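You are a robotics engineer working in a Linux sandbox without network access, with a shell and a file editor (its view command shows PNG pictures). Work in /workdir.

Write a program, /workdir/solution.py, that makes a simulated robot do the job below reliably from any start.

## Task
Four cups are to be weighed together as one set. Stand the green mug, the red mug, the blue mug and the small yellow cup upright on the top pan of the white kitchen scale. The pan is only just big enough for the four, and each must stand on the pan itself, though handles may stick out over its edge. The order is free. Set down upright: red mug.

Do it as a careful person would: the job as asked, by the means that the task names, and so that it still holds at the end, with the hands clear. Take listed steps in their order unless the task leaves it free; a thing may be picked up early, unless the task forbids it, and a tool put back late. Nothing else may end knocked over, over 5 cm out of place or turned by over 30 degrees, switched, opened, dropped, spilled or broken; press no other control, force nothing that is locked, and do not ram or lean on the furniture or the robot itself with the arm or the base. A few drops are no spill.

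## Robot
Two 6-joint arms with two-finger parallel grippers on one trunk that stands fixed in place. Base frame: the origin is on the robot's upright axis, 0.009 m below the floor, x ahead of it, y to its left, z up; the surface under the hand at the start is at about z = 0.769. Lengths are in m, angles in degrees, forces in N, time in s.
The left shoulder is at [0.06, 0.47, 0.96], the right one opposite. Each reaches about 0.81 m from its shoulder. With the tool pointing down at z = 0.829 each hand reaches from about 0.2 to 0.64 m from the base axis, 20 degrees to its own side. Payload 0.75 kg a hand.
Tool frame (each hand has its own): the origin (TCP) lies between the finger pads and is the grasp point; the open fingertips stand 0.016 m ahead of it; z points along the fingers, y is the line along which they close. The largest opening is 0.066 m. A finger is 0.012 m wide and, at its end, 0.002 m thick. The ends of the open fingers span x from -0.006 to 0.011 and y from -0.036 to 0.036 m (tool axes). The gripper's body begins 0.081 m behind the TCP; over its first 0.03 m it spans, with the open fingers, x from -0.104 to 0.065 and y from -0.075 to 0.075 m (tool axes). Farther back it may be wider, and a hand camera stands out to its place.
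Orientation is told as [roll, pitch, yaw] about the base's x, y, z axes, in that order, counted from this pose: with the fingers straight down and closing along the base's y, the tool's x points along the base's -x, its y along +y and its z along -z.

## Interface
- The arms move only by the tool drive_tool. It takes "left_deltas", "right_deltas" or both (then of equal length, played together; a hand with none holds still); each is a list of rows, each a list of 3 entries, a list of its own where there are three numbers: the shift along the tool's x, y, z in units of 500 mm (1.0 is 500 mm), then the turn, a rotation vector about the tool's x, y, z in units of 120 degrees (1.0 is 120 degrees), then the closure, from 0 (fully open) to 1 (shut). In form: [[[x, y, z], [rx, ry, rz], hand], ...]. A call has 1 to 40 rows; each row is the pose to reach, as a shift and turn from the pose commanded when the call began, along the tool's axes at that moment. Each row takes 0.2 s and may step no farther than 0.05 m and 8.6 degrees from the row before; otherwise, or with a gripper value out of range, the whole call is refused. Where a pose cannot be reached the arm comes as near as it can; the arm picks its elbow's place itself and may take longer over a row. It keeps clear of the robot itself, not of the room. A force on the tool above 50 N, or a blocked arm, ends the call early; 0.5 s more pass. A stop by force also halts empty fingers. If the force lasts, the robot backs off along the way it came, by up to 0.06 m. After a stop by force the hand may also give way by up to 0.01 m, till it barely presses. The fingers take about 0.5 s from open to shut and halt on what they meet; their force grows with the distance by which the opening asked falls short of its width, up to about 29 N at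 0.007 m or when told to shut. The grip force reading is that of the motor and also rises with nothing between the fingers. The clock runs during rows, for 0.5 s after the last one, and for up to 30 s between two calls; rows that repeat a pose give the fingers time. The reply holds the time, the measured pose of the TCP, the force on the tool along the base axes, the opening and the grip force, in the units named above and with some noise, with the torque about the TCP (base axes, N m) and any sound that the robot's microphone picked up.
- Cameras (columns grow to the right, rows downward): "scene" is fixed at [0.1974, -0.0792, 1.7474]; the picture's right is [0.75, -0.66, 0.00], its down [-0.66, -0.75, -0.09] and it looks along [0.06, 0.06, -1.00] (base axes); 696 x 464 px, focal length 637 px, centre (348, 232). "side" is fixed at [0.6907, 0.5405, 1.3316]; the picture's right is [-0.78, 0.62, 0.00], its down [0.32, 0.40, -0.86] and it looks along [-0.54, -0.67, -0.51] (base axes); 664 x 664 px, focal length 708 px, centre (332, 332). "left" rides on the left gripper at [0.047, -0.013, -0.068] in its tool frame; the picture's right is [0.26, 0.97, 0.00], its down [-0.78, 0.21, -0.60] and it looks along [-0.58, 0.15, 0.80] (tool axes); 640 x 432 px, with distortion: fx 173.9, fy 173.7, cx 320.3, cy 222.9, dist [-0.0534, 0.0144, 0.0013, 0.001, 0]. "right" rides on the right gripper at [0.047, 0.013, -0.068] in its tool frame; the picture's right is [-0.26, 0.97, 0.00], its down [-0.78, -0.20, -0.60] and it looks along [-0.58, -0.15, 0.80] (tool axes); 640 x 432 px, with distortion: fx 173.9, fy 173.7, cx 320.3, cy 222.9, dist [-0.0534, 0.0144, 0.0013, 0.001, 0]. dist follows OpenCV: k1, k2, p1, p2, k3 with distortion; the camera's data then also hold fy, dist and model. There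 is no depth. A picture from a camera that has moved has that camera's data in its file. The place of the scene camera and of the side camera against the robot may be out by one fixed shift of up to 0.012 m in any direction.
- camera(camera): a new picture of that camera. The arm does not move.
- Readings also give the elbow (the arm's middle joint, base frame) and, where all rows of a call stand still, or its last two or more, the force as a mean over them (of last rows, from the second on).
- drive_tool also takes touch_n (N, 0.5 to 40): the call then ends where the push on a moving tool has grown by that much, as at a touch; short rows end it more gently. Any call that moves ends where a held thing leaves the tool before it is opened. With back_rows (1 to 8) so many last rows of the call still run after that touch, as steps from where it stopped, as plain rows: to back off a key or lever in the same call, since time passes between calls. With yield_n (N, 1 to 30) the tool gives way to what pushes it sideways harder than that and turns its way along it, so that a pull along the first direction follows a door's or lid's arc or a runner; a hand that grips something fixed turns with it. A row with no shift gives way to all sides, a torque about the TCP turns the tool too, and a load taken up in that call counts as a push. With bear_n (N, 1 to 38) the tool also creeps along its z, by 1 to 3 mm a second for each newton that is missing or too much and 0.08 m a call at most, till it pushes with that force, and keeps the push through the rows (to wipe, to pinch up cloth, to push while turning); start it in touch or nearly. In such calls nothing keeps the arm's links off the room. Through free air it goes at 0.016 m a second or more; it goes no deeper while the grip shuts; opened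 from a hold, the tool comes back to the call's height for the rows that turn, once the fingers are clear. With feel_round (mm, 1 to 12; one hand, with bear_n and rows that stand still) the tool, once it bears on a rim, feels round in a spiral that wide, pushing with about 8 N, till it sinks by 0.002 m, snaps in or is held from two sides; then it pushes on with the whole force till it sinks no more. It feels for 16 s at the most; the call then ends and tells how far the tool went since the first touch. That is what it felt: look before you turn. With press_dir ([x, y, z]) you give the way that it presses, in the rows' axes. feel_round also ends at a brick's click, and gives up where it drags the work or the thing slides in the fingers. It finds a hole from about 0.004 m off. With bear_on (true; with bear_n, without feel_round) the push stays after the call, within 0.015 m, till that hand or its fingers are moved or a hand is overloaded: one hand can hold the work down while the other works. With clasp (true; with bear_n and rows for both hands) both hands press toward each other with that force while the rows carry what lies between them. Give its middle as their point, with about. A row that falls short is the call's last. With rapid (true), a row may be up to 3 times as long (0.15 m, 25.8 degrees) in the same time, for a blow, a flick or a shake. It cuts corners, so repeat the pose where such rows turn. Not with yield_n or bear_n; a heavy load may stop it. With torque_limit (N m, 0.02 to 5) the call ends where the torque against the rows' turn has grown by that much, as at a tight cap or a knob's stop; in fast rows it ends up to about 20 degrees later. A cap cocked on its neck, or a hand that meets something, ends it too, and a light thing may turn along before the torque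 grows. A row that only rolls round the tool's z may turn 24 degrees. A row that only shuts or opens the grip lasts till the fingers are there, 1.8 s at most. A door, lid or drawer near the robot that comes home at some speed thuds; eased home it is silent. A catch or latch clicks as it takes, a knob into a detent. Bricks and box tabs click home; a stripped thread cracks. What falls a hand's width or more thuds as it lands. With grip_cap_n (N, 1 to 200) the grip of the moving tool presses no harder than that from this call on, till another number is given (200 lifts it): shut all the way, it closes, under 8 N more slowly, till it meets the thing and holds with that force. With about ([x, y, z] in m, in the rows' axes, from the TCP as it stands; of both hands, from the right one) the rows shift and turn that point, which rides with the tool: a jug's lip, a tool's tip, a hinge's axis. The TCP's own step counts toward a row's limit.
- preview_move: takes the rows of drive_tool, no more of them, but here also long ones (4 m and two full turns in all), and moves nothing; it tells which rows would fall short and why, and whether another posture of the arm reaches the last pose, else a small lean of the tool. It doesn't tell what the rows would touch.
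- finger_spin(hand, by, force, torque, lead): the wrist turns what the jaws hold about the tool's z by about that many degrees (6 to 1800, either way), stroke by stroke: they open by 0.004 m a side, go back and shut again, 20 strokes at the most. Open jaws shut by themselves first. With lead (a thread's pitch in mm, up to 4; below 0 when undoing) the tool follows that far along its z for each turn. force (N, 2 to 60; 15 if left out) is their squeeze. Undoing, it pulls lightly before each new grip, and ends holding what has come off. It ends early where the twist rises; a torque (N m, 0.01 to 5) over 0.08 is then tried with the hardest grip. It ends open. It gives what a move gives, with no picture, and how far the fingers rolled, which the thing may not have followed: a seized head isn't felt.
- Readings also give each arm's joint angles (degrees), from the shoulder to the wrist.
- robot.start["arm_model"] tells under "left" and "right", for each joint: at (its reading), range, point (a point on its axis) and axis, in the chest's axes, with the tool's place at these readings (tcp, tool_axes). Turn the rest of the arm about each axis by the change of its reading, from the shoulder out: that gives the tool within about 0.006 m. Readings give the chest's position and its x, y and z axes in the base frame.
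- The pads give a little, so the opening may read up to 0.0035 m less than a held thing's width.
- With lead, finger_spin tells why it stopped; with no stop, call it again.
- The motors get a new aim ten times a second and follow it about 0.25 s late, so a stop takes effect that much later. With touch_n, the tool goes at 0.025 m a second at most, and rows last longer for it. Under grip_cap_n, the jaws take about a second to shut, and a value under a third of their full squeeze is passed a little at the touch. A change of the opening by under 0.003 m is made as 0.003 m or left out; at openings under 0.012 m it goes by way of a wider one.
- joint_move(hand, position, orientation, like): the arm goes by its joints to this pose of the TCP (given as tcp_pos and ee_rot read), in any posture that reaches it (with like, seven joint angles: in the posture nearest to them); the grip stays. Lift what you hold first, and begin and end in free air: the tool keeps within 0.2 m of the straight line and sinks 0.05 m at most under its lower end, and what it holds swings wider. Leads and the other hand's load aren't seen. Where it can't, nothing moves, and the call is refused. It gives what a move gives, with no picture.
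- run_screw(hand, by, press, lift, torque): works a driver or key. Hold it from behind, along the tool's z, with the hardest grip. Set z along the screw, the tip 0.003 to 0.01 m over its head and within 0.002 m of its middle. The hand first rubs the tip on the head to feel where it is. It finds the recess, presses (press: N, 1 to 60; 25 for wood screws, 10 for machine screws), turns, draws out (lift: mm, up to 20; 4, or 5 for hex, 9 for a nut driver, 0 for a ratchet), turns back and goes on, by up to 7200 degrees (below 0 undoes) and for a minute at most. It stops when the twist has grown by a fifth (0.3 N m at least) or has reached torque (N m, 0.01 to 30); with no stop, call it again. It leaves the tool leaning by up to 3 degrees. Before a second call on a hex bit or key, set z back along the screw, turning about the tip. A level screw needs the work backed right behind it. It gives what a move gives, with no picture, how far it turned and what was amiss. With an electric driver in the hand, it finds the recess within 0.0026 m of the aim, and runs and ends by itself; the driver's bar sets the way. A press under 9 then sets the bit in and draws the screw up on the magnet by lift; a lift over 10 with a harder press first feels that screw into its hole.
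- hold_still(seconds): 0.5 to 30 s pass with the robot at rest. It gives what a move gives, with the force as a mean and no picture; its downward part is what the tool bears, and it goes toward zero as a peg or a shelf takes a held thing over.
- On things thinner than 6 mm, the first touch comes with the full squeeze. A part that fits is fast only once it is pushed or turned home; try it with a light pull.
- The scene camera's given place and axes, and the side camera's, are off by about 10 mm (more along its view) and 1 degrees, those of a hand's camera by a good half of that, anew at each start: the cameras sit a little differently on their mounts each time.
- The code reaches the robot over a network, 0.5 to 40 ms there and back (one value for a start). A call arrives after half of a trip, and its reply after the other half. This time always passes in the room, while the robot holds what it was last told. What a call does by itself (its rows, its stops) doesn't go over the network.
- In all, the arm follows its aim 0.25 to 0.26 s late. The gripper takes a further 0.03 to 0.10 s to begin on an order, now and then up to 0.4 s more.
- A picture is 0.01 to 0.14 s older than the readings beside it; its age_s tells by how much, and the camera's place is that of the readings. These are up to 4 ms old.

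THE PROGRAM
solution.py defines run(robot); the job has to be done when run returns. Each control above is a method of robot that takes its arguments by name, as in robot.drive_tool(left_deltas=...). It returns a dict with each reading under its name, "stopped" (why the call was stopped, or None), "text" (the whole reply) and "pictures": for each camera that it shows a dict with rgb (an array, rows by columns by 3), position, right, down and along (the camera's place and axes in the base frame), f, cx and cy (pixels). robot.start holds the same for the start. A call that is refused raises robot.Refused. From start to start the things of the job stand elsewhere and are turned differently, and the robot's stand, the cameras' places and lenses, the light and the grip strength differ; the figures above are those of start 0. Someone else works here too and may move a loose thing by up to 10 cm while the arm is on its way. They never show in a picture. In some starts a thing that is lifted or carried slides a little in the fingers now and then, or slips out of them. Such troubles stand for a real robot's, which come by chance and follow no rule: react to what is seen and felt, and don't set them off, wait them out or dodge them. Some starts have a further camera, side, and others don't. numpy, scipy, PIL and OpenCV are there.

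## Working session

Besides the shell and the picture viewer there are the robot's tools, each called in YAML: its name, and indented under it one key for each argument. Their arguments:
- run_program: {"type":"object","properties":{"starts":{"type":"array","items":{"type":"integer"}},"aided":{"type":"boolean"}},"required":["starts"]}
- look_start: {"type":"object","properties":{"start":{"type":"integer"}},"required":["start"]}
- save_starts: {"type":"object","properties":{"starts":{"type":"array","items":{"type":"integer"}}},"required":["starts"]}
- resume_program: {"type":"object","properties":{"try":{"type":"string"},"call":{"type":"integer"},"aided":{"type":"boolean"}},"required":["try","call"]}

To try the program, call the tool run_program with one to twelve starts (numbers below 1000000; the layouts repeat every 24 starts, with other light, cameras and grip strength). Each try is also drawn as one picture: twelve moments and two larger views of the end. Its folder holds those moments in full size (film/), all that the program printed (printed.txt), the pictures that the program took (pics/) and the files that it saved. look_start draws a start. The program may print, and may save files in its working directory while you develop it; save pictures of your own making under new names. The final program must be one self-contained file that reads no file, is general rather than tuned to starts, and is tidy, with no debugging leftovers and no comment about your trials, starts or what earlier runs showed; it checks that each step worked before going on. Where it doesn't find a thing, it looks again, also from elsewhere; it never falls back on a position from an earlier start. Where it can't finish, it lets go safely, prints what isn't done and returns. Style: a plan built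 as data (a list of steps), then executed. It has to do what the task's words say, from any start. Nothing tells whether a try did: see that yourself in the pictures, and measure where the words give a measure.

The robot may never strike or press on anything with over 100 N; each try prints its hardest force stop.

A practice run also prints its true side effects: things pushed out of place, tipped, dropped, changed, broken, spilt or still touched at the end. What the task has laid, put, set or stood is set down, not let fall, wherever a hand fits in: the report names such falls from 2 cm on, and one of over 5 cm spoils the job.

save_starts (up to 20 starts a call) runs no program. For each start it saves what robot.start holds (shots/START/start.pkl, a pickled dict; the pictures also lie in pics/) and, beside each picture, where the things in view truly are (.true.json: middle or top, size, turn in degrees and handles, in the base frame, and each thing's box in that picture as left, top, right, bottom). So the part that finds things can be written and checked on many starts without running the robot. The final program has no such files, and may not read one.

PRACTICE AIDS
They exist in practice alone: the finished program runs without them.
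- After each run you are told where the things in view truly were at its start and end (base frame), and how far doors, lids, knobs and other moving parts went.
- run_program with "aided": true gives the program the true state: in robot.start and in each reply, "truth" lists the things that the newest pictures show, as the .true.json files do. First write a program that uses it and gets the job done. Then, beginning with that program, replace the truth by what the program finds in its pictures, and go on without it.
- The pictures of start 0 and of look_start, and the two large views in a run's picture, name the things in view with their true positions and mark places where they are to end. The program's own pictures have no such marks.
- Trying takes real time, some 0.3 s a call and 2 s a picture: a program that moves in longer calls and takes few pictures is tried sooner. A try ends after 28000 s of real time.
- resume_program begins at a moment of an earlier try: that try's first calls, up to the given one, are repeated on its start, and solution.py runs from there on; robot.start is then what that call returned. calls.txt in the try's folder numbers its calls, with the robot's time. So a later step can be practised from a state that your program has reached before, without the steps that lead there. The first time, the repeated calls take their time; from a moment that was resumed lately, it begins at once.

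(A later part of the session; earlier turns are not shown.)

```bash
cd /workdir && ls . dev src runs && wc -l src/* && cat src/90_job*
```

```text
.:
dev
pics
runs
shots
solution.py
src
start0

dev:
a1.py
a10.py
a11.py
a12.py
a13.py
a14.py
a15.py
a16.py
a17.py
a18.py
a19.py
a2.py
a20.py
a3.py
a4.py
a5.py
a6.py
a7.py
a8.py
a9.py
b1.py
b2.py
b3.py
build.sh
cal.py
cr.py
e1.py
e2.py
e3.py
ed.py
hook.py
hz.py
k0.py
k1.py
ld.py
m0.png
m1.png
mm.py
mont.py
o1.txt
o2.txt
p.png
rl.py
rp.py
rs.py
sl.py
sm.py
src_run010
su.py
summ.py
tr.py
v0.py
viz.py

runs:
003_start0
004_start0
004_start2
005_start14
006_start12
006_start17
006_start4
007_start0
008_start1
008_start2
008_start3
008_start4
008_start5
008_start6
009_start0
009_start1
009_start3
009_start5
009_start7
009_start8
010_start10
010_start11
010_start12
010_start13
010_start14
010_start15
010_start16
010_start17
010_start18
010_start19
010_start20
010_start9
011_start21
011_start22
011_start23
011_start24
011_start26
011_start28
011_start30
011_start35
011_start40
011_start44
011_start45
011_start47

src:
10_geom.py
20_kin.py
30_shapes.py
40_view.py
50_world.py
60_find.py
70_arm.py
80_plan.py
90_job.py
  110 src/10_geom.py
   46 src/20_kin.py
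  182 src/30_shapes.py
   88 src/40_view.py
  250 src/50_world.py
  242 src/60_find.py
  142 src/70_arm.py
  238 src/80_plan.py
  387 src/90_job.py
 1685 total
# ----------------------------------------------------------------------------------------------
# The job
# ----------------------------------------------------------------------------------------------

ACTIONS = ("approach", "grip", "lift", "carry", "set_down", "release", "check")
MOST_PLANS, MOST_LEGS = 14, 4
CLEAR_LEVEL = 0.175         # of the grasp point over the table, where a hand is clear of all cups
STAND_OFF = 0.03            # how far from its corner a carried cup halts for a look
EMPTY_OPENING = 0.0012      # shut fingers read less than this with nothing between them


@dataclass
class Step:
    action: str
    transfer: Transfer


def make_plan(world, failed):
    """The steps that bring the cups which are not yet on the pan there."""
    return [Step(action, transfer) for transfer in choose_transfers(world, failed) for action in ACTIONS]


def mismatch(a, b, height, weight_of_z=1.0):
    """How far apart two poses put the ends of an upright of this height."""
    ends = [0 * UP, height * UP]
    return np.linalg.norm((apply(a, ends) - apply(b, ends)) * (1, 1, weight_of_z), axis=1).max()


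def bearing(hand, point):
    x, y = np.asarray(point)[:2] - SHOULDER[hand][:2]
    return np.arctan2(y, x)


def facing_out(hand, azimuth, distance, height, lean=0.0):
    """Tool pose this far from the shoulder, with the fingers down and the camera looking away from it."""
    at = SHOULDER[hand] * (1, 1, 0) + distance * spokes(np.array(azimuth)) + height * UP
    return frame(rot_z(azimuth) @ FINGERS_DOWN @ rot_y(-lean), at)


class Job:
    def __init__(self, robot):
        self.robot, self.world = robot, World(robot.start)
        self.arms = {hand: Arm(robot, self.world, hand) for hand in HANDS}
        self.aligned = set()        # hands whose camera has seen the scale
        self.unseen = set()         # things that the latest survey did not find
        self.failed = []            # transfers that were broken off
        for hand in HANDS:
            find_mount(self.world, View(hand, robot.start["pictures"][hand]))
        view = View("scene", robot.start["pictures"]["scene"])
        score, place = find_slab(self.world, view, "scale")
        camera = view.told_pose
        looked_at = camera[:3, 3] + camera[:3, 2] * (TABLE_HEIGHT - camera[2, 3]) / camera[2, 2]
        self.first_guess = np.array(place[:2] if score > SURE_FIND["scale"] else looked_at[:2])

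    # Looking

    @property
    def middle(self):
        return self.world["scale"][:2] if "scale" in self.world.found else self.first_guess

    def look(self, camera):
        picture = self.robot.camera(camera=camera)["pictures"][camera]
        view = View(camera, picture, self.arms[camera].opening if camera in HANDS else FULL_OPENING)
        if camera in HANDS:
            self.world.arm_moved(camera, joints_for(camera, view.told_pose @ inverse(self.world.told_mount[camera])))
        confirmed = take_in(self.world, view)
        if camera in HANDS and "scale" in confirmed:
            self.aligned.add(camera)
        return confirmed

    def look_over(self, hand, point, turn=0.0):
        """Holds a hand's camera high over the table with this point in view, and looks."""
        arm = self.arms[hand]
        distance = np.clip(np.linalg.norm(point - SHOULDER[hand][:2]) - 0.08, 0.27, 0.48)
        pose = facing_out(hand, bearing(hand, point), distance, self.world["table"][0] + 0.23, -12 * DEG)
        self.make_room_for(hand)
        arm.set_opening(FULL_OPENING)
        arm.swing(arm.readings_for(pose @ frame(rot_z(turn))))
        return self.look(hand)

    def survey(self):
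        """Makes sure of the scale and of every cup: from the scene camera, else from the hands' cameras."""
        for hand in HANDS:
            self.park(hand)
        self.unseen = {"scale", *CUPS} - self.look("scene")
        ahead = unit(self.middle)
        sweep = [self.middle + along * ahead + across * ahead[::-1] * (-1, 1)
                 for along, across in ((-0.12, 0), (-0.15, 0.2), (-0.15, -0.2), (0.05, 0.25), (0.05, -0.25), (0.1, 0))]
        last_seen = [self.world[name][:2].copy() for name in sorted(self.unseen & self.world.found)]
        for point, turn in [*itertools.product(last_seen, (0, 70 * DEG)), *itertools.product(sweep, (0,))]:
            if self.unseen:
                hand = min(HANDS, key=lambda hand: np.linalg.norm(point - SHOULDER[hand][:2]))
                self.unseen -= self.look_over(hand, point, turn)
        for hand in HANDS:
            self.park(hand)
        if self.unseen:
            raise Trouble("cannot see: " + ", ".join(sorted(self.unseen)))

    # Keeping the hands out of the way

    def rise(self, hand):
        """Lifts an empty hand straight up until it is clear of the cups."""
        arm = self.arms[hand]
        lack = self.world["table"][0] + CLEAR_LEVEL - arm.pose[2, 3]
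        if lack > 0.01:
            arm.move(raised(arm.pose, lack), CAREFUL, free=False)
        arm.regain_aim()

    def park(self, hand):
        arm, outward = self.arms[hand], np.sign(SHOULDER[hand][1])
        azimuth = outward * np.clip(outward * bearing(hand, self.middle) + 80 * DEG, 0, 100 * DEG)
        joints = joints_for(hand, facing_out(hand, azimuth, 0.27, 1.1))
        if np.abs(joints - arm.joints).max() > 8 * DEG:
            self.rise(hand)
            arm.swing(joints)

    def make_room_for(self, hand):
        self.park(HANDS[1 - HANDS.index(hand)])

    # Taking a cup

    def grasp_pose(self, transfer):
        """Where the tool has to be to grip the cup, which must still stand as the plan took it to."""
        pose, shape = self.world.pose(transfer.cup), CUPS[transfer.cup]
        turned = shape.is_mug and abs(wrap(yaw_of(pose) - yaw_of(transfer.source))) > 15 * DEG
        if turned or level_distance(pose, transfer.source) > 0.025:
            raise Trouble(f"the {transfer.cup} cup has been moved")
        return frame(transfer.source[:3, :3], pose[:3, 3]) @ transfer.grasp

    def see_cup(self, transfer):
        if transfer.cup not in self.look(transfer.hand):
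            raise Trouble(f"the {transfer.hand} hand does not see the {transfer.cup} cup")

    def bring_hand(self, transfer, height, tolerance, pace):
        """Steers the open hand by its camera to this height over the grasp."""
        arm = self.arms[transfer.hand]
        for _ in range(4):
            arm.move(raised(self.grasp_pose(transfer), height), pace)
            self.see_cup(transfer)
            off = mismatch(arm.pose, raised(self.grasp_pose(transfer), height), 0.016)
            if off < tolerance:
                return
        if off > 0.006:
            raise Trouble(f"the {transfer.hand} hand does not settle at the {transfer.cup} cup")

    def approach(self, transfer):
        hand, arm = transfer.hand, self.arms[transfer.hand]
        self.make_room_for(hand)
        if hand not in self.aligned and "scale" not in self.look_over(hand, self.middle):
            raise Trouble(f"the {hand} hand does not see the scale")
        pose = self.grasp_pose(transfer)
        arm.swing(arm.readings_for(raised(pose, self.world["table"][0] + CLEAR_LEVEL - pose[2, 3])))
        self.look(hand)
        arm.set_opening(GRASP_OPENING)
        self.bring_hand(transfer, CUPS[transfer.cup].grip_depth + FINGER_Z[-1] + 0.015, 0.005, CAREFUL)

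    def grip(self, transfer):
        arm = self.arms[transfer.hand]
        self.bring_hand(transfer, 0.0, 0.002, CAREFUL)
        arm.set_opening(0.0, CUPS[transfer.cup].grip_force)
        if arm.opening > CUPS[transfer.cup].wall + 0.008:
            raise Trouble(f"the fingers did not shut on the wall of the {transfer.cup} cup")
        self.world.take_hold(transfer.cup, transfer.hand)
        self.check_hold()

    # Holding a cup

    @property
    def held_pose(self):
        return self.world.pose(self.world.hold.cup)

    @property
    def grasp(self):
        """The tool's pose in the held cup's frame."""
        return inverse(self.held_pose) @ self.world.tool(self.world.hold.hand)

    @property
    def carrier(self):
        return self.arms[self.world.hold.hand]

    def check_hold(self):
        """Makes sure that the cup's wall is still between the fingers: by sight, else by their opening.
        Tells whether the cup was seen."""
        cup, hand = self.world.hold.cup, self.world.hold.hand
        seen = cup in self.look(hand) or cup in self.look(hand)
        x, y, z = self.grasp[:3, 3]
        in_place = z < CUPS[cup].height + FINGER_Z[-1] and abs(np.hypot(x, y) - CUPS[cup].radius_at(z)) < 0.012
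        if not (seen and in_place) and self.carrier.opening < EMPTY_OPENING:
            self.world.let_go(0.015)
            raise Trouble(f"the {cup} cup is no longer in the hand")
        return seen and in_place

    def move_cup(self, pose, pace):
        self.carrier.move(pose @ self.grasp, pace)
        return self.check_hold()

    def at_level(self, pose, level):
        """A cup's pose, set upright with its foot this far over the table."""
        return flat_frame(*pose[:2, 3], self.world["table"][0] + level, yaw_of(pose))

    def clear_of_others(self, pose):
        """A place for the held cup, shifted as far as the other cups need."""
        cup, pose = self.world.hold.cup, pose.copy()
        for other in 3 * [other for other in CUPS if other != cup]:
            away = (pose - self.world.pose(other))[:2, 3]
            pose[:2, 3] += unit(away) * max(0, spacing(cup, other) + 0.8 * CUP_GAP - np.linalg.norm(away))
        return pose

    def spot(self, transfer):
        pose = self.clear_of_others(corner_pose(self.world, transfer.corner, transfer.yaw))
        if not in_corner(self.world, pose, transfer.corner):
            raise Trouble(f"the place for the {transfer.cup} cup is not free")
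        return pose

    def bring_cup(self, transfer, height, tolerance):
        """Steers the held cup by the hand's camera to this height over its spot."""
        for _ in range(5):
            if not self.move_cup(raised(self.spot(transfer), height), GENTLE):
                raise Trouble(f"the {transfer.cup} cup cannot be made out in the hand")
            if "scale" in self.world.missing:
                raise Trouble("the scale is not where it was")
            off = mismatch(self.held_pose, raised(self.spot(transfer), height), CUPS[transfer.cup].height, 0.5)
            if off < tolerance:
                return
        if off > EDGE_TOLERANCE:
            raise Trouble(f"the {transfer.cup} cup does not settle over its place")

    def insist_on_firm_hold(self):
        cup = self.world.hold.cup
        if self.grasp[2, 3] > CUPS[cup].height - CUPS[cup].grip_depth + 0.009:
            raise Trouble(f"the {cup} cup has slid in the fingers")

    def lift(self, transfer):
        if not self.move_cup(self.at_level(self.held_pose, CARRY_LEVEL), CAREFUL):
            raise Trouble(f"the {transfer.cup} cup cannot be made out in the hand")
        self.insist_on_firm_hold()

    def next_leg(self, way):
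        """The part of a way up to the next halt for a look: before the scale's edge, or before the end."""
        gone = np.cumsum(np.linalg.norm(np.diff(way[:, :3, 3], axis=0, prepend=way[:1, :3, 3]), axis=1))
        near_plate = off_plate(self.world, way) < MUG.top_radius + 0.008
        halts = gone > gone[-1] - STAND_OFF
        if (gone[~near_plate] > STAND_OFF).any() and not near_plate[0]:
            halts |= near_plate
        return way[:np.argmax(halts)]

    def way_to(self, goal):
        """The level and the way for the held cup; low, unless other cups bar the way."""
        hold = self.world.hold
        load, *obstacles = standing(self.world, sorted(CUPS, key=lambda cup: cup != hold.cup))
        for level in (CARRY_LEVEL, HIGH_LEVEL):
            way, clear = find_way(load, hold.hand, self.grasp, self.at_level(goal, level), obstacles)
            if clear:
                break
        if way is None:
            raise Trouble(f"the {hold.hand} arm cannot take the {hold.cup} cup to its place")
        return level, way

    def go_one_leg(self, goal):
        """Carries the held cup toward a goal as far as the next halt. Gives the level that it went at."""
        level, way = self.way_to(goal)
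        if abs(self.held_pose[2, 3] - way[0, 2, 3]) > 0.008:
            self.move_cup(way[0], CAREFUL)
        leg = self.next_leg(way)
        if len(leg) > 1:
            self.carrier.follow(paced(leg @ self.grasp, CAREFUL))
            self.check_hold()
        return level

    def is_near(self, goal):
        return level_distance(self.held_pose, goal) < 1.8 * STAND_OFF

    def carry(self, transfer):
        self.look("scene")
        for _ in range(MOST_LEGS):
            level = self.go_one_leg(self.spot(transfer))
            if self.is_near(self.spot(transfer)):
                for height in np.arange(level - PLATE_TOP - 0.008, 0.012, -0.03):
                    self.bring_cup(transfer, height, 0.004)
                return
            self.insist_on_firm_hold()
        raise Trouble(f"the {transfer.cup} cup does not get to its place")

    def foot_gap(self):
        """Height of the held cup's lowest point over what is under it."""
        pose = self.held_pose
        ground = self.world["table"][0] + self.world.ground_at(pose[:2, 3])
        return pose[2, 3] - CUPS[self.world.hold.cup].base_radius * np.sin(tilt_of(pose)) - ground

    def touch_down(self):
        """Lowers the held cup until its foot bears."""
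        for _ in range(4):
            before = self.foot_gap()
            self.carrier.move(raised(self.carrier.pose, -max(before, 0) - 0.002), GENTLE, free=False)
            self.check_hold()
            if self.foot_gap() < 0.0015 or before - 0.001 < self.foot_gap() < 0.004:
                return
        if self.foot_gap() > 0.012:
            raise Trouble(f"the {self.world.hold.cup} cup does not come down")

    def set_down(self, transfer):
        self.bring_cup(transfer, 0.008, 0.0018)
        self.touch_down()

    def release(self, transfer):
        self.carrier.set_opening(GRASP_OPENING)
        self.world.let_go(0.002)
        self.look(transfer.hand)
        self.rise(transfer.hand)
        self.look(transfer.hand)

    def check(self, transfer):
        self.survey()
        if corners_taken(self.world).get(transfer.cup) != transfer.corner:
            raise Trouble(f"the {transfer.cup} cup does not stand in its corner")

    # The plan as a whole

    def execute(self, plan):
        for step in plan:
            try:
                getattr(self, step.action)(step.transfer)
            except (Trouble, self.robot.Refused):
                self.failed.append(step.transfer)
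                raise

    def can_rest_at(self, pose):
        """Whether the held cup would stand on even ground here, clear of the other cups and the tare button."""
        cup, outside = self.world.hold.cup, off_plate(self.world, pose)
        points = np.vstack([cup_points(CUPS[cup]), apply(self.grasp, hand_points(GRASP_OPENING))])
        button = self.world.pose("scale") @ flat_frame(*TARE_BUTTON, 0, 0)
        return ((outside > MUG.top_radius or outside < -0.03) and level_distance(pose, button) > 0.055
                and clearance(apply(pose, points), standing(self.world, set(CUPS) - {cup})) > 0)

    def put_aside(self):
        """Sets a cup that is still held after trouble down: where it is, if it can, else where it came from."""
        if self.world.hold:
            self.check_hold()
            goal = self.at_level(self.held_pose, self.world.ground_at(self.held_pose[:2, 3]))
            if not self.can_rest_at(goal):
                goal = self.clear_of_others(self.failed[-1].source)
                for _ in range(MOST_LEGS):
                    level = self.go_one_leg(goal)
                    if self.is_near(goal):
                        break
                self.move_cup(self.at_level(goal, level), GENTLE)
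            if self.foot_gap() > 0.012 or tilt_of(self.held_pose) > 2 * DEG:
                self.move_cup(raised(goal, 0.006), GENTLE)
            self.put_down_here()

    def put_down_here(self):
        if self.world.hold:
            self.touch_down()
            self.release(self.failed[-1])

    def clear_hands(self):
        for hand, arm in self.arms.items():
            if arm.closure > 0.5:
                arm.set_opening(GRASP_OPENING)
            self.rise(hand)
            self.park(hand)

    def give_up(self):
        """Lets go as safely as it still can, and tells what is not done."""
        for measure in (self.put_aside, self.put_down_here, self.clear_hands):
            try:
                measure()
            except (Trouble, self.robot.Refused) as trouble:
                print("While letting go:", trouble)
        undone = set(CUPS) - (set(corners_taken(self.world)) - self.unseen)
        print("Not done. Not seen standing on the pan:", ", ".join(sorted(undone or CUPS)))


def run(robot):
    job = Job(robot)
    for _ in range(MOST_PLANS):
        try:
            job.put_aside()
            job.clear_hands()
            job.survey()
            job.execute(make_plan(job.world, job.failed))
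            if len(corners_taken(job.world)) == len(CUPS):
                print("All four cups stand on the pan.")
                return
        except (Trouble, robot.Refused) as trouble:
            print("Planning anew:", trouble)
    job.give_up()
```

```bash
cd /workdir && cat src/70_arm* src/80_plan*
```

```text
# ----------------------------------------------------------------------------------------------
# Driving an arm. Its joints stick, so each is aimed past its goal by as much as it will trail.
# ----------------------------------------------------------------------------------------------

ROW_SHIFT, ROW_TURN, ROWS_PER_CALL = 0.045, 8 * DEG, 40
QUICK, CAREFUL, GENTLE = (0.035, 7 * DEG), (0.016, 5 * DEG), (0.004, 1.5 * DEG)     # shift and turn per row
LEAST_TRAVEL = 0.03 * DEG
LEAST_BEND = 8 * DEG


def trailing(hand, joints, loaded):
    """How far each joint comes to rest from its aim: after turning up (first row), and after turning down."""
    pose = tool_pose(hand, joints)
    reach = np.linalg.norm((pose[:3, 3] - HAND_LENGTH * pose[:3, 2] - SHOULDER[hand])[:2])
    sag = 1.0 * reach * loaded
    return DEG * np.array([[-0.15, -0.6 + 1.8 * reach + sag, 0.05, -0.17, -0.2, -0.17],
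                           [0.15, 5.3 * reach + sag, 0.77, 0.17, 0.2, 0.17]])


def rows_needed(a, b, pace):
    step = inverse(a) @ b
    return max(np.linalg.norm(step[:3, 3]) / pace[0], np.linalg.norm(vector_of(step[:3, :3])) / pace[1])


def eased(count):
    """Shares of a way that start and end slowly."""
    return 0.5 - 0.5 * np.cos(np.pi * np.arange(1, count + 1) / count)


def paced(poses, pace):
    """Poses along a way through these, one for each row at this pace."""
    rows = np.cumsum([0] + [rows_needed(a, b, pace) for a, b in zip(poses, poses[1:])])
    marks = np.interp(rows[-1] * eased(2 + int(1.3 * rows[-1])), rows, range(len(rows)))
    return [blend(poses[int(mark)], poses[int(np.ceil(mark))], mark % 1) for mark in marks]


class Arm:
    def __init__(self, robot, world, hand):
        self.robot, self.world, self.hand = robot, world, hand
        self.reply = robot.start
        self.aim, self.aim_known = self.joints, False
        self.closure = 0.0
        self.trims = {loaded: np.zeros((2, 6)) for loaded in (False, True)}     # learnt additions to the trailing

    @property
    def joints(self):
        return self.world.read_joints[self.hand]

    @property
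    def pose(self):
        return self.world.tool(self.hand)

    @property
    def opening(self):
        return self.reply[self.hand + "_opening"]

    @property
    def loaded(self):
        hold = self.world.hold
        return hold is not None and hold.hand == self.hand and CUPS[hold.cup].is_mug

    def trailing(self, joints):
        return trailing(self.hand, joints, self.loaded) + self.trims[self.loaded]

    def take_reply(self, reply):
        self.reply = reply
        self.world.arm_moved(self.hand, joints_for(self.hand, read_pose(reply, self.hand)))
        why = reply["stopped"] or next((key for key in reply if "out of reach" in key), None)
        if why:
            self.aim, self.aim_known = self.joints - self.trailing(self.joints).mean(0), False
            if "now the measured one" in why:
                self.aim = self.joints
            if "left the tool" in why and self.world.hold:
                self.world.let_go(0.015)
            raise Trouble(f"the {self.hand} arm stopped: {why}")

    def send(self, aims, **options):
        """Drives through these joint aims, with rows put in where a step would be too long."""
        rows, last = [], self.aim
        for aim in aims:
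            parts = 1 + int(rows_needed(tool_pose(self.hand, last), tool_pose(self.hand, aim), (ROW_SHIFT, ROW_TURN)))
            rows += list(np.linspace(last, aim, parts + 1)[1:])
            last = aim
        for first in range(0, len(rows), ROWS_PER_CALL):
            batch, back = rows[first:first + ROWS_PER_CALL], inverse(tool_pose(self.hand, self.aim))
            steps = [back @ tool_pose(self.hand, aim) for aim in batch]
            deltas = [[(step[:3, 3] / 0.5).tolist(), (vector_of(step[:3, :3]) / (120 * DEG)).tolist(), self.closure]
                      for step in steps]
            self.aim = batch[-1]
            self.take_reply(self.robot.drive_tool(**{self.hand + "_deltas": deltas}, **options))

    def follow_joints(self, path, free=True):
        """Goes through these joint readings. In free air, what is missed at the end trims the next moves."""
        path = np.vstack([self.joints, path])
        moving = np.ptp(path, axis=0) > LEAST_TRAVEL
        falling = (np.diff(path, axis=0) < 0).astype(int)
        falling = np.vstack([falling[0], falling])
        aims = [np.where(moving, joints - self.trailing(joints)[way, range(6)], self.aim)
                for joints, way in zip(path, falling)]
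        self.send(aims + aims[-1:])
        miss = self.joints - path[-1]
        if free:
            self.trims[self.loaded][falling[-1], range(6)] += moving * np.clip(0.25 * miss, -0.3 * DEG, 0.3 * DEG)
        if np.abs(miss).max() > 4 * DEG:
            self.aim, self.aim_known = self.joints - self.trailing(self.joints).mean(0), False
            raise Trouble(f"the {self.hand} arm did not get where it was sent")

    def readings_for(self, poses):
        """The joint readings at which the tool truly has these poses."""
        return joints_for(self.hand, np.asarray(poses), LEAST_BEND) - self.world[self.hand + " joints"]

    def follow(self, poses, free=True):
        path = self.readings_for(poses)
        if np.abs(np.diff(np.vstack([self.joints, path]), axis=0)).max() > 60 * DEG:
            raise Trouble(f"the {self.hand} wrist cannot turn that far")
        self.follow_joints(path, free)

    def move(self, goal, pace, free=True):
        """Takes the tool straight to a true pose."""
        start = self.pose
        self.follow([blend(start, goal, share) for share in eased(2 + int(1.5 * rows_needed(start, goal, pace)))], free)

    def swing(self, joints):
        """Goes by the joints to other joint readings; both ends must be high over the table."""
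        poses = [tool_pose(self.hand, q) for q in np.linspace(self.joints, joints, 9)]
        count = 2 + int(1.3 * sum(rows_needed(a, b, QUICK) for a, b in zip(poses, poses[1:])))
        self.follow_joints(self.joints + eased(count)[:, None] * (joints - self.joints))

    def regain_aim(self):
        """In free air, makes sure of the pose that the rows count from."""
        if not self.aim_known:
            pose = tool_pose(self.hand, self.aim)
            rot = pose[:3, :3] @ FINGERS_DOWN
            angles = np.array([np.arctan2(rot[2, 1], rot[2, 2]), -np.arcsin(rot[2, 0]), np.arctan2(rot[1, 0], rot[0, 0])])
            self.take_reply(self.robot.joint_move(hand=self.hand, position=pose[:3, 3].tolist(),
                                                  orientation=(angles / DEG).tolist(),
                                                  like=list(self.reply[self.hand + "_joint angles"])))
            self.aim_known = True

    def set_opening(self, opening, force=200):
        self.closure = float(1 - opening / FULL_OPENING)
        self.send([self.aim] * 3, grip_cap_n=force)
# ----------------------------------------------------------------------------------------------
# Planning: which cup goes to which corner of the pan, in which hand, by which grasp and way
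# ----------------------------------------------------------------------------------------------

CUP_GAP = 0.003                     # between two mugs on the pan
CORNERS = [PAN_MIDDLE + (MUG.top_radius + CUP_GAP / 2) * np.array(signs) for signs in ((1, 1), (1, -1), (-1, 1), (-1, -1))]
EDGE_TOLERANCE = 0.006              # so much nearer to the pan's edge a mug still stands wholly on it
GRASP_OPENING = 0.040
CARRY_LEVEL = PLATE_TOP + 0.027     # of a carried cup's foot over the table: low, yet clear of the scale if it sags
HIGH_LEVEL = PLATE_TOP + MUG.height + 0.025
TRUNK = np.array([[-0.23, -0.61, 0.775], [0.19, 0.61, 0.845]])      # the slab that bears the shoulders
HANDLE_BOX = np.array([[0.037, -HANDLE_RADIUS, 0.018], [0.078, HANDLE_RADIUS, 0.090]])
HOPELESS = 1000.0                   # cost of what cannot be done


def hand_points(opening):
    """Points on the fingers, the camera and the front of the gripper's body."""
    fingers = [(np.interp(z, FINGER_Z, edge), side * (opening / 2 + out * np.interp(z, FINGER_Z, FINGER_THICK)), z)
               for z in (0.016, 0.0, -0.02, -0.04, -0.06) for edge in (FINGER_X_LOW, FINGER_X_HIGH)
               for side in (-1, 1) for out in (0, 1)]
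    camera = itertools.product((0.035, 0.065), (-0.03, 0, 0.03), (-0.064,))
    body = itertools.product(np.linspace(-0.104, 0.065, 6), np.linspace(-0.075, 0.075, 5), (-0.081,))
    return np.array([*fingers, *camera, *body])


def handle_points(shape):
    return (HANDLE + [HANDLE_RADIUS, 0, 0])[2:-2] if shape.is_mug else np.zeros((1, 3))


def cup_points(shape):
    rings = [shape.radius_at(z) * spokes(around(20)) + z * UP for z in np.array([0, 0.5, 1]) * shape.height]
    return np.vstack([*rings, handle_points(shape)])


def spread_out(poses, points):
    """The points in each of a stack of poses."""
    return np.einsum("...ij,nj->...ni", poses[..., :3, :3], points, optimize=True) + poses[..., None, :3, 3]


def box_gap(box, points):
    out = np.maximum(box[0] - points, points - box[1])
    return np.linalg.norm(np.maximum(out, 0), axis=-1) + np.minimum(out.max(-1), 0)


@dataclass
class Obstacle:
    shape: CupShape
    pose: np.ndarray
    has_handle: bool

    def gap(self, points):
        own = apply(inverse(self.pose), points)
        over = own[..., 2] - self.shape.height
        beside = np.hypot(own[..., 0], own[..., 1]) - self.shape.radius_at(np.minimum(own[..., 2], self.shape.height))
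        gap = np.hypot(np.maximum(over, 0), np.maximum(beside, 0)) + np.minimum(np.maximum(over, beside), 0)
        return np.minimum(gap, box_gap(HANDLE_BOX, own)) if self.has_handle else gap


def standing(world, cups):
    return [Obstacle(CUPS[cup], world.pose(cup), CUPS[cup].is_mug) for cup in cups]


def clearance(points, obstacles):
    """Least distance of each set of points from the obstacles and from the robot's own trunk."""
    return np.min([box_gap(TRUNK, points).min(-1)] + [obstacle.gap(points).min(-1) for obstacle in obstacles], 0)


def gap_cost(gap, wanted=0.018):
    return (np.maximum(wanted - gap, 0) / 0.008) ** 2 + HOPELESS * (gap < 0.001)


def reach_cost(room):
    return (np.maximum(14 * DEG - room, 0) / (8 * DEG)) ** 2 + HOPELESS * (room < 0)


def corner_pose(world, corner, yaw=0.0):
    """Pose of a cup in a corner of the pan; yaw counts from the direction away from the pan's middle."""
    x, y = CORNERS[corner] - PAN_MIDDLE
    return world.pose("scale") @ flat_frame(*CORNERS[corner], PLATE_TOP, np.arctan2(y, x) + yaw)


def off_plate(world, poses):
    """How far outside the edge of the scale's plate these poses lie; below zero they are over it."""
    return box_gap(np.array([-PLATE_HALF, PLATE_HALF]), (inverse(world.pose("scale")) @ poses)[..., :2, 3])


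def spacing(cup, other):
    """Distance between the axes of two cups that just touch."""
    height = min(CUPS[cup].height, CUPS[other].height)
    return CUPS[cup].radius_at(height) + CUPS[other].radius_at(height)


def in_corner(world, pose, corner):
    own = (inverse(world.pose("scale")) @ pose)[:2, 3]
    outward = (own - CORNERS[corner]) * np.sign(CORNERS[corner] - PAN_MIDDLE)
    return -0.015 < outward.min() and outward.max() < EDGE_TOLERANCE


def corners_taken(world):
    """The cups that stand on the pan and leave room for those still to come, with their corners."""
    on_pan = {cup: corner for cup in CUPS for corner in range(len(CORNERS))
              if {"scale", cup} <= world.found and not world.holds(cup) and in_corner(world, world.pose(cup), corner)}
    to_come = [(cup, corner_pose(world, corner)) for cup in CUPS for corner in range(len(CORNERS))
               if on_pan and cup not in on_pan and corner not in on_pan.values()]
    return {cup: corner for cup, corner in on_pan.items()
            if all(level_distance(pose, world.pose(cup)) > spacing(cup, other) - 0.001 for other, pose in to_come)}


def rim_grasp(shape, azimuth, side, lean):
    """Tool pose in a cup's frame that pinches the wall under the rim, the pads flat on it."""
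    outward = spokes(np.array(azimuth))
    z = -(np.cos(shape.taper) * UP + np.sin(shape.taper) * outward)
    y = side * (np.cos(shape.taper) * outward - np.sin(shape.taper) * UP)
    level = shape.height - shape.grip_depth
    return frame(np.array([np.cross(y, z), y, z]).T @ rot_y(-lean),
                 (shape.radius_at(level) - shape.wall / 2) * outward + level * UP)


@dataclass
class Transfer:
    """How one cup gets to its corner."""
    cup: str
    corner: int
    hand: str
    grasp: np.ndarray       # the tool's pose in the cup's frame
    yaw: float              # of the cup in its corner
    source: np.ndarray      # the cup's pose when this was planned
    cost: float


def repeat_cost(tools, failed):
    """Cost of each of these tool poses for being like a grasp that has gone wrong more than once."""
    alike = sum(np.linalg.norm((tools - transfer.source @ transfer.grasp)[:, :3, :3], axis=(1, 2)) < 1 for transfer in failed)
    return 4 * np.maximum(alike - 1, 0)


def best_transfers(world, cup, corners, taken, failed):
    """For each of the free corners, listed in the order in which they get filled, the cheapest transfer there."""
    shape, source = CUPS[cup], world.pose(cup)
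    choices = np.array(list(itertools.product(around(24), (-1, 1), np.arange(-15, 36, 10) * DEG)))
    grasps = np.array([rim_grasp(shape, *choice) for choice in choices])
    yaws = np.arange(-90, 91, 15) * DEG if shape.is_mug else around(24)
    fingers = hand_points(GRASP_OPENING)
    later = {corner: Obstacle(MUG, corner_pose(world, corner), False) for corner in corners}
    others = standing(world, [other for other in CUPS if other != cup])
    around_source = others + [mug for mug in later.values() if len(corners) > 1 and mug.gap(source[:3, 3]) > 0.04]
    pick_cost = ((choices[:, 2] - shape.best_lean) / (20 * DEG)) ** 2
    pick_cost += gap_cost(clearance(spread_out(source @ grasps, fingers), around_source))
    pick_cost += repeat_cost(source @ grasps, [transfer for transfer in failed if transfer.cup == cup])
    if shape.is_mug:
        pick_cost += gap_cost(box_gap(HANDLE_BOX, spread_out(grasps, hand_points(0.01))).min(-1), 0.014)
    transfers = {}
    for rank, corner in enumerate(corners):
        targets = np.array([corner_pose(world, corner, yaw) for yaw in yaws])
        tools = targets[:, None] @ grasps
        cost = pick_cost + gap_cost(clearance(spread_out(tools, fingers),
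                                              standing(world, taken) + [later[earlier] for earlier in corners[:rank]]))
        if shape.is_mug:
            neighbours = standing(world, taken) + [mug for other, mug in later.items() if other != corner]
            handle_gap = clearance(spread_out(targets, handle_points(shape)), neighbours) - HANDLE_RADIUS
            cost += (gap_cost(handle_gap) + (yaws / (50 * DEG)) ** 2)[:, None]
        options = []
        for hand in HANDS:
            ends = [[joints_for(hand, raised(poses, dz)) for dz in (0, 0.07)] for poses in (source @ grasps, tools)]
            total = cost + sum(reach_cost(np.minimum(joint_room(low), joint_room(high))) for low, high in ends)
            total += ((ends[0][0] - ends[1][0])[..., 5] / (150 * DEG)) ** 2
            i, j = np.unravel_index(np.argmin(total), total.shape)
            options.append(Transfer(cup, corner, hand, grasps[j], yaws[i], source, total[i, j]))
        transfers[corner] = min(options, key=lambda option: option.cost)
    return transfers


def find_way(load, hand, grasp, goal, obstacles):
    """Level poses that lead a gripped cup to the goal (None if the arm has no way), and whether they keep clear."""
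    start, points = load.pose, np.vstack([cup_points(load.shape), apply(grasp, hand_points(0.005))])
    a, b, s = start[:3, 3], goal[:3, 3], np.linspace(0, 1, 31)[:, None]
    lead_outs = [a + (b - a) / 3, *(a + 0.09 * spokes(around(8)))]
    lead_ins = [b + (a - b) / 3, *(b + 0.08 * spokes(around(12))), *(b + 0.16 * spokes(around(12)))]
    curves = np.array([(1 - s) ** 3 * a + 3 * s * (1 - s) * ((1 - s) * first + s * second) + s ** 3 * b
                       for first in lead_outs for second in lead_ins])
    curves[..., 2] = b[2]
    length = np.linalg.norm(np.diff(curves, axis=1), axis=2).sum(1)
    from_ends = np.minimum(*(np.linalg.norm((curves - end)[..., :2], axis=2) for end in (a, b)))
    beyond = np.linalg.norm(curves[..., :2], axis=2).max(1) - max(np.linalg.norm(a[:2]), np.linalg.norm(b[:2]))
    shortest, ways = wrap(yaw_of(goal) - yaw_of(start)), [(np.inf, None, False)]
    for turn, (begin, end) in itertools.product((shortest, shortest - 2 * np.pi * np.sign(shortest)),
                                                ((0, 0.85), (0, 0.4), (0.4, 0.85))):
        yaws = yaw_of(start) + turn * np.clip((s[:, 0] - begin) / (end - begin), 0, 1)
        poses = np.tile(np.array([flat_frame(0, 0, 0, yaw) for yaw in yaws]), (len(curves), 1, 1, 1))
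        poses[..., :3, 3] = curves
        joints = joints_for(hand, poses @ grasp)
        room = joint_room(joints).min(1) + 5 * DEG
        fit = np.flatnonzero((room > 0) & (np.abs(np.diff(joints, axis=1)).max((1, 2)) < 60 * DEG))
        if len(fit):
            gaps = clearance(spread_out(poses[fit], points), obstacles)
            lack = np.maximum(np.minimum(0.002 + 0.5 * from_ends[fit], 0.025) - gaps, 0).max(1)
            cost = 5 * length[fit] + (lack / 0.005) ** 2 + 100 * np.maximum(beyond[fit], 0) + reach_cost(room[fit])
            best = np.argmin(cost)
            ways.append((cost[best] + 0.1 * abs(turn) / (end - begin), poses[fit[best]], lack[best] < 0.013))
    return min(ways, key=lambda way: way[0])[1:]


def crowding(world, transfers):
    """Cost of an order of transfers: how long their straight ways are and how near they pass other cups."""
    places, cost = {cup: world.pose(cup)[:2, 3] for cup in CUPS}, 0.0
    for transfer in transfers:
        start, end = places.pop(transfer.cup), corner_pose(world, transfer.corner)[:2, 3]
        gaps = np.linalg.norm(np.linspace(start, end, 15)[:, None] - list(places.values()), axis=2)
        gaps -= [spacing(transfer.cup, other) for other in places]
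        cost += 4 * np.linalg.norm(end - start) + 60 * max(0, -gaps.min()) + HOPELESS * (gaps[-1].min() < -0.003)
        places[transfer.cup] = end
    return cost


def go_low(world, transfers):
    """Whether each cup in turn can be carried to its corner without being lifted over another."""
    cups = dict(zip(CUPS, standing(world, CUPS)))
    for transfer in transfers:
        load, goal = cups.pop(transfer.cup), corner_pose(world, transfer.corner, transfer.yaw)
        if not find_way(load, transfer.hand, transfer.grasp, raised(goal, CARRY_LEVEL - PLATE_TOP), cups.values())[1]:
            return False
        cups[transfer.cup] = replace(load, pose=goal)
    return True


def choose_transfers(world, failed):
    """The best set of transfers that fills the free corners, those far from the robot first."""
    taken = corners_taken(world)
    cups = [cup for cup in CUPS if cup not in taken]
    corners = sorted(set(range(len(CORNERS))) - set(taken.values()),
                     key=lambda corner: -np.linalg.norm(corner_pose(world, corner)[:2, 3]))
    options = {cup: best_transfers(world, cup, corners, taken, failed) for cup in cups}
    sets = [[options[cup][corner] for cup, corner in zip(order, corners)] for order in itertools.permutations(cups)]
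    costs = [sum(transfer.cost for transfer in transfers) + crowding(world, transfers) for transfers in sets]
    good = [sets[k] for k in np.argsort(costs)[:4] if costs[k] < min(costs) + 6]
    return next((transfers for transfers in good if go_low(world, transfers)), good[0])
```

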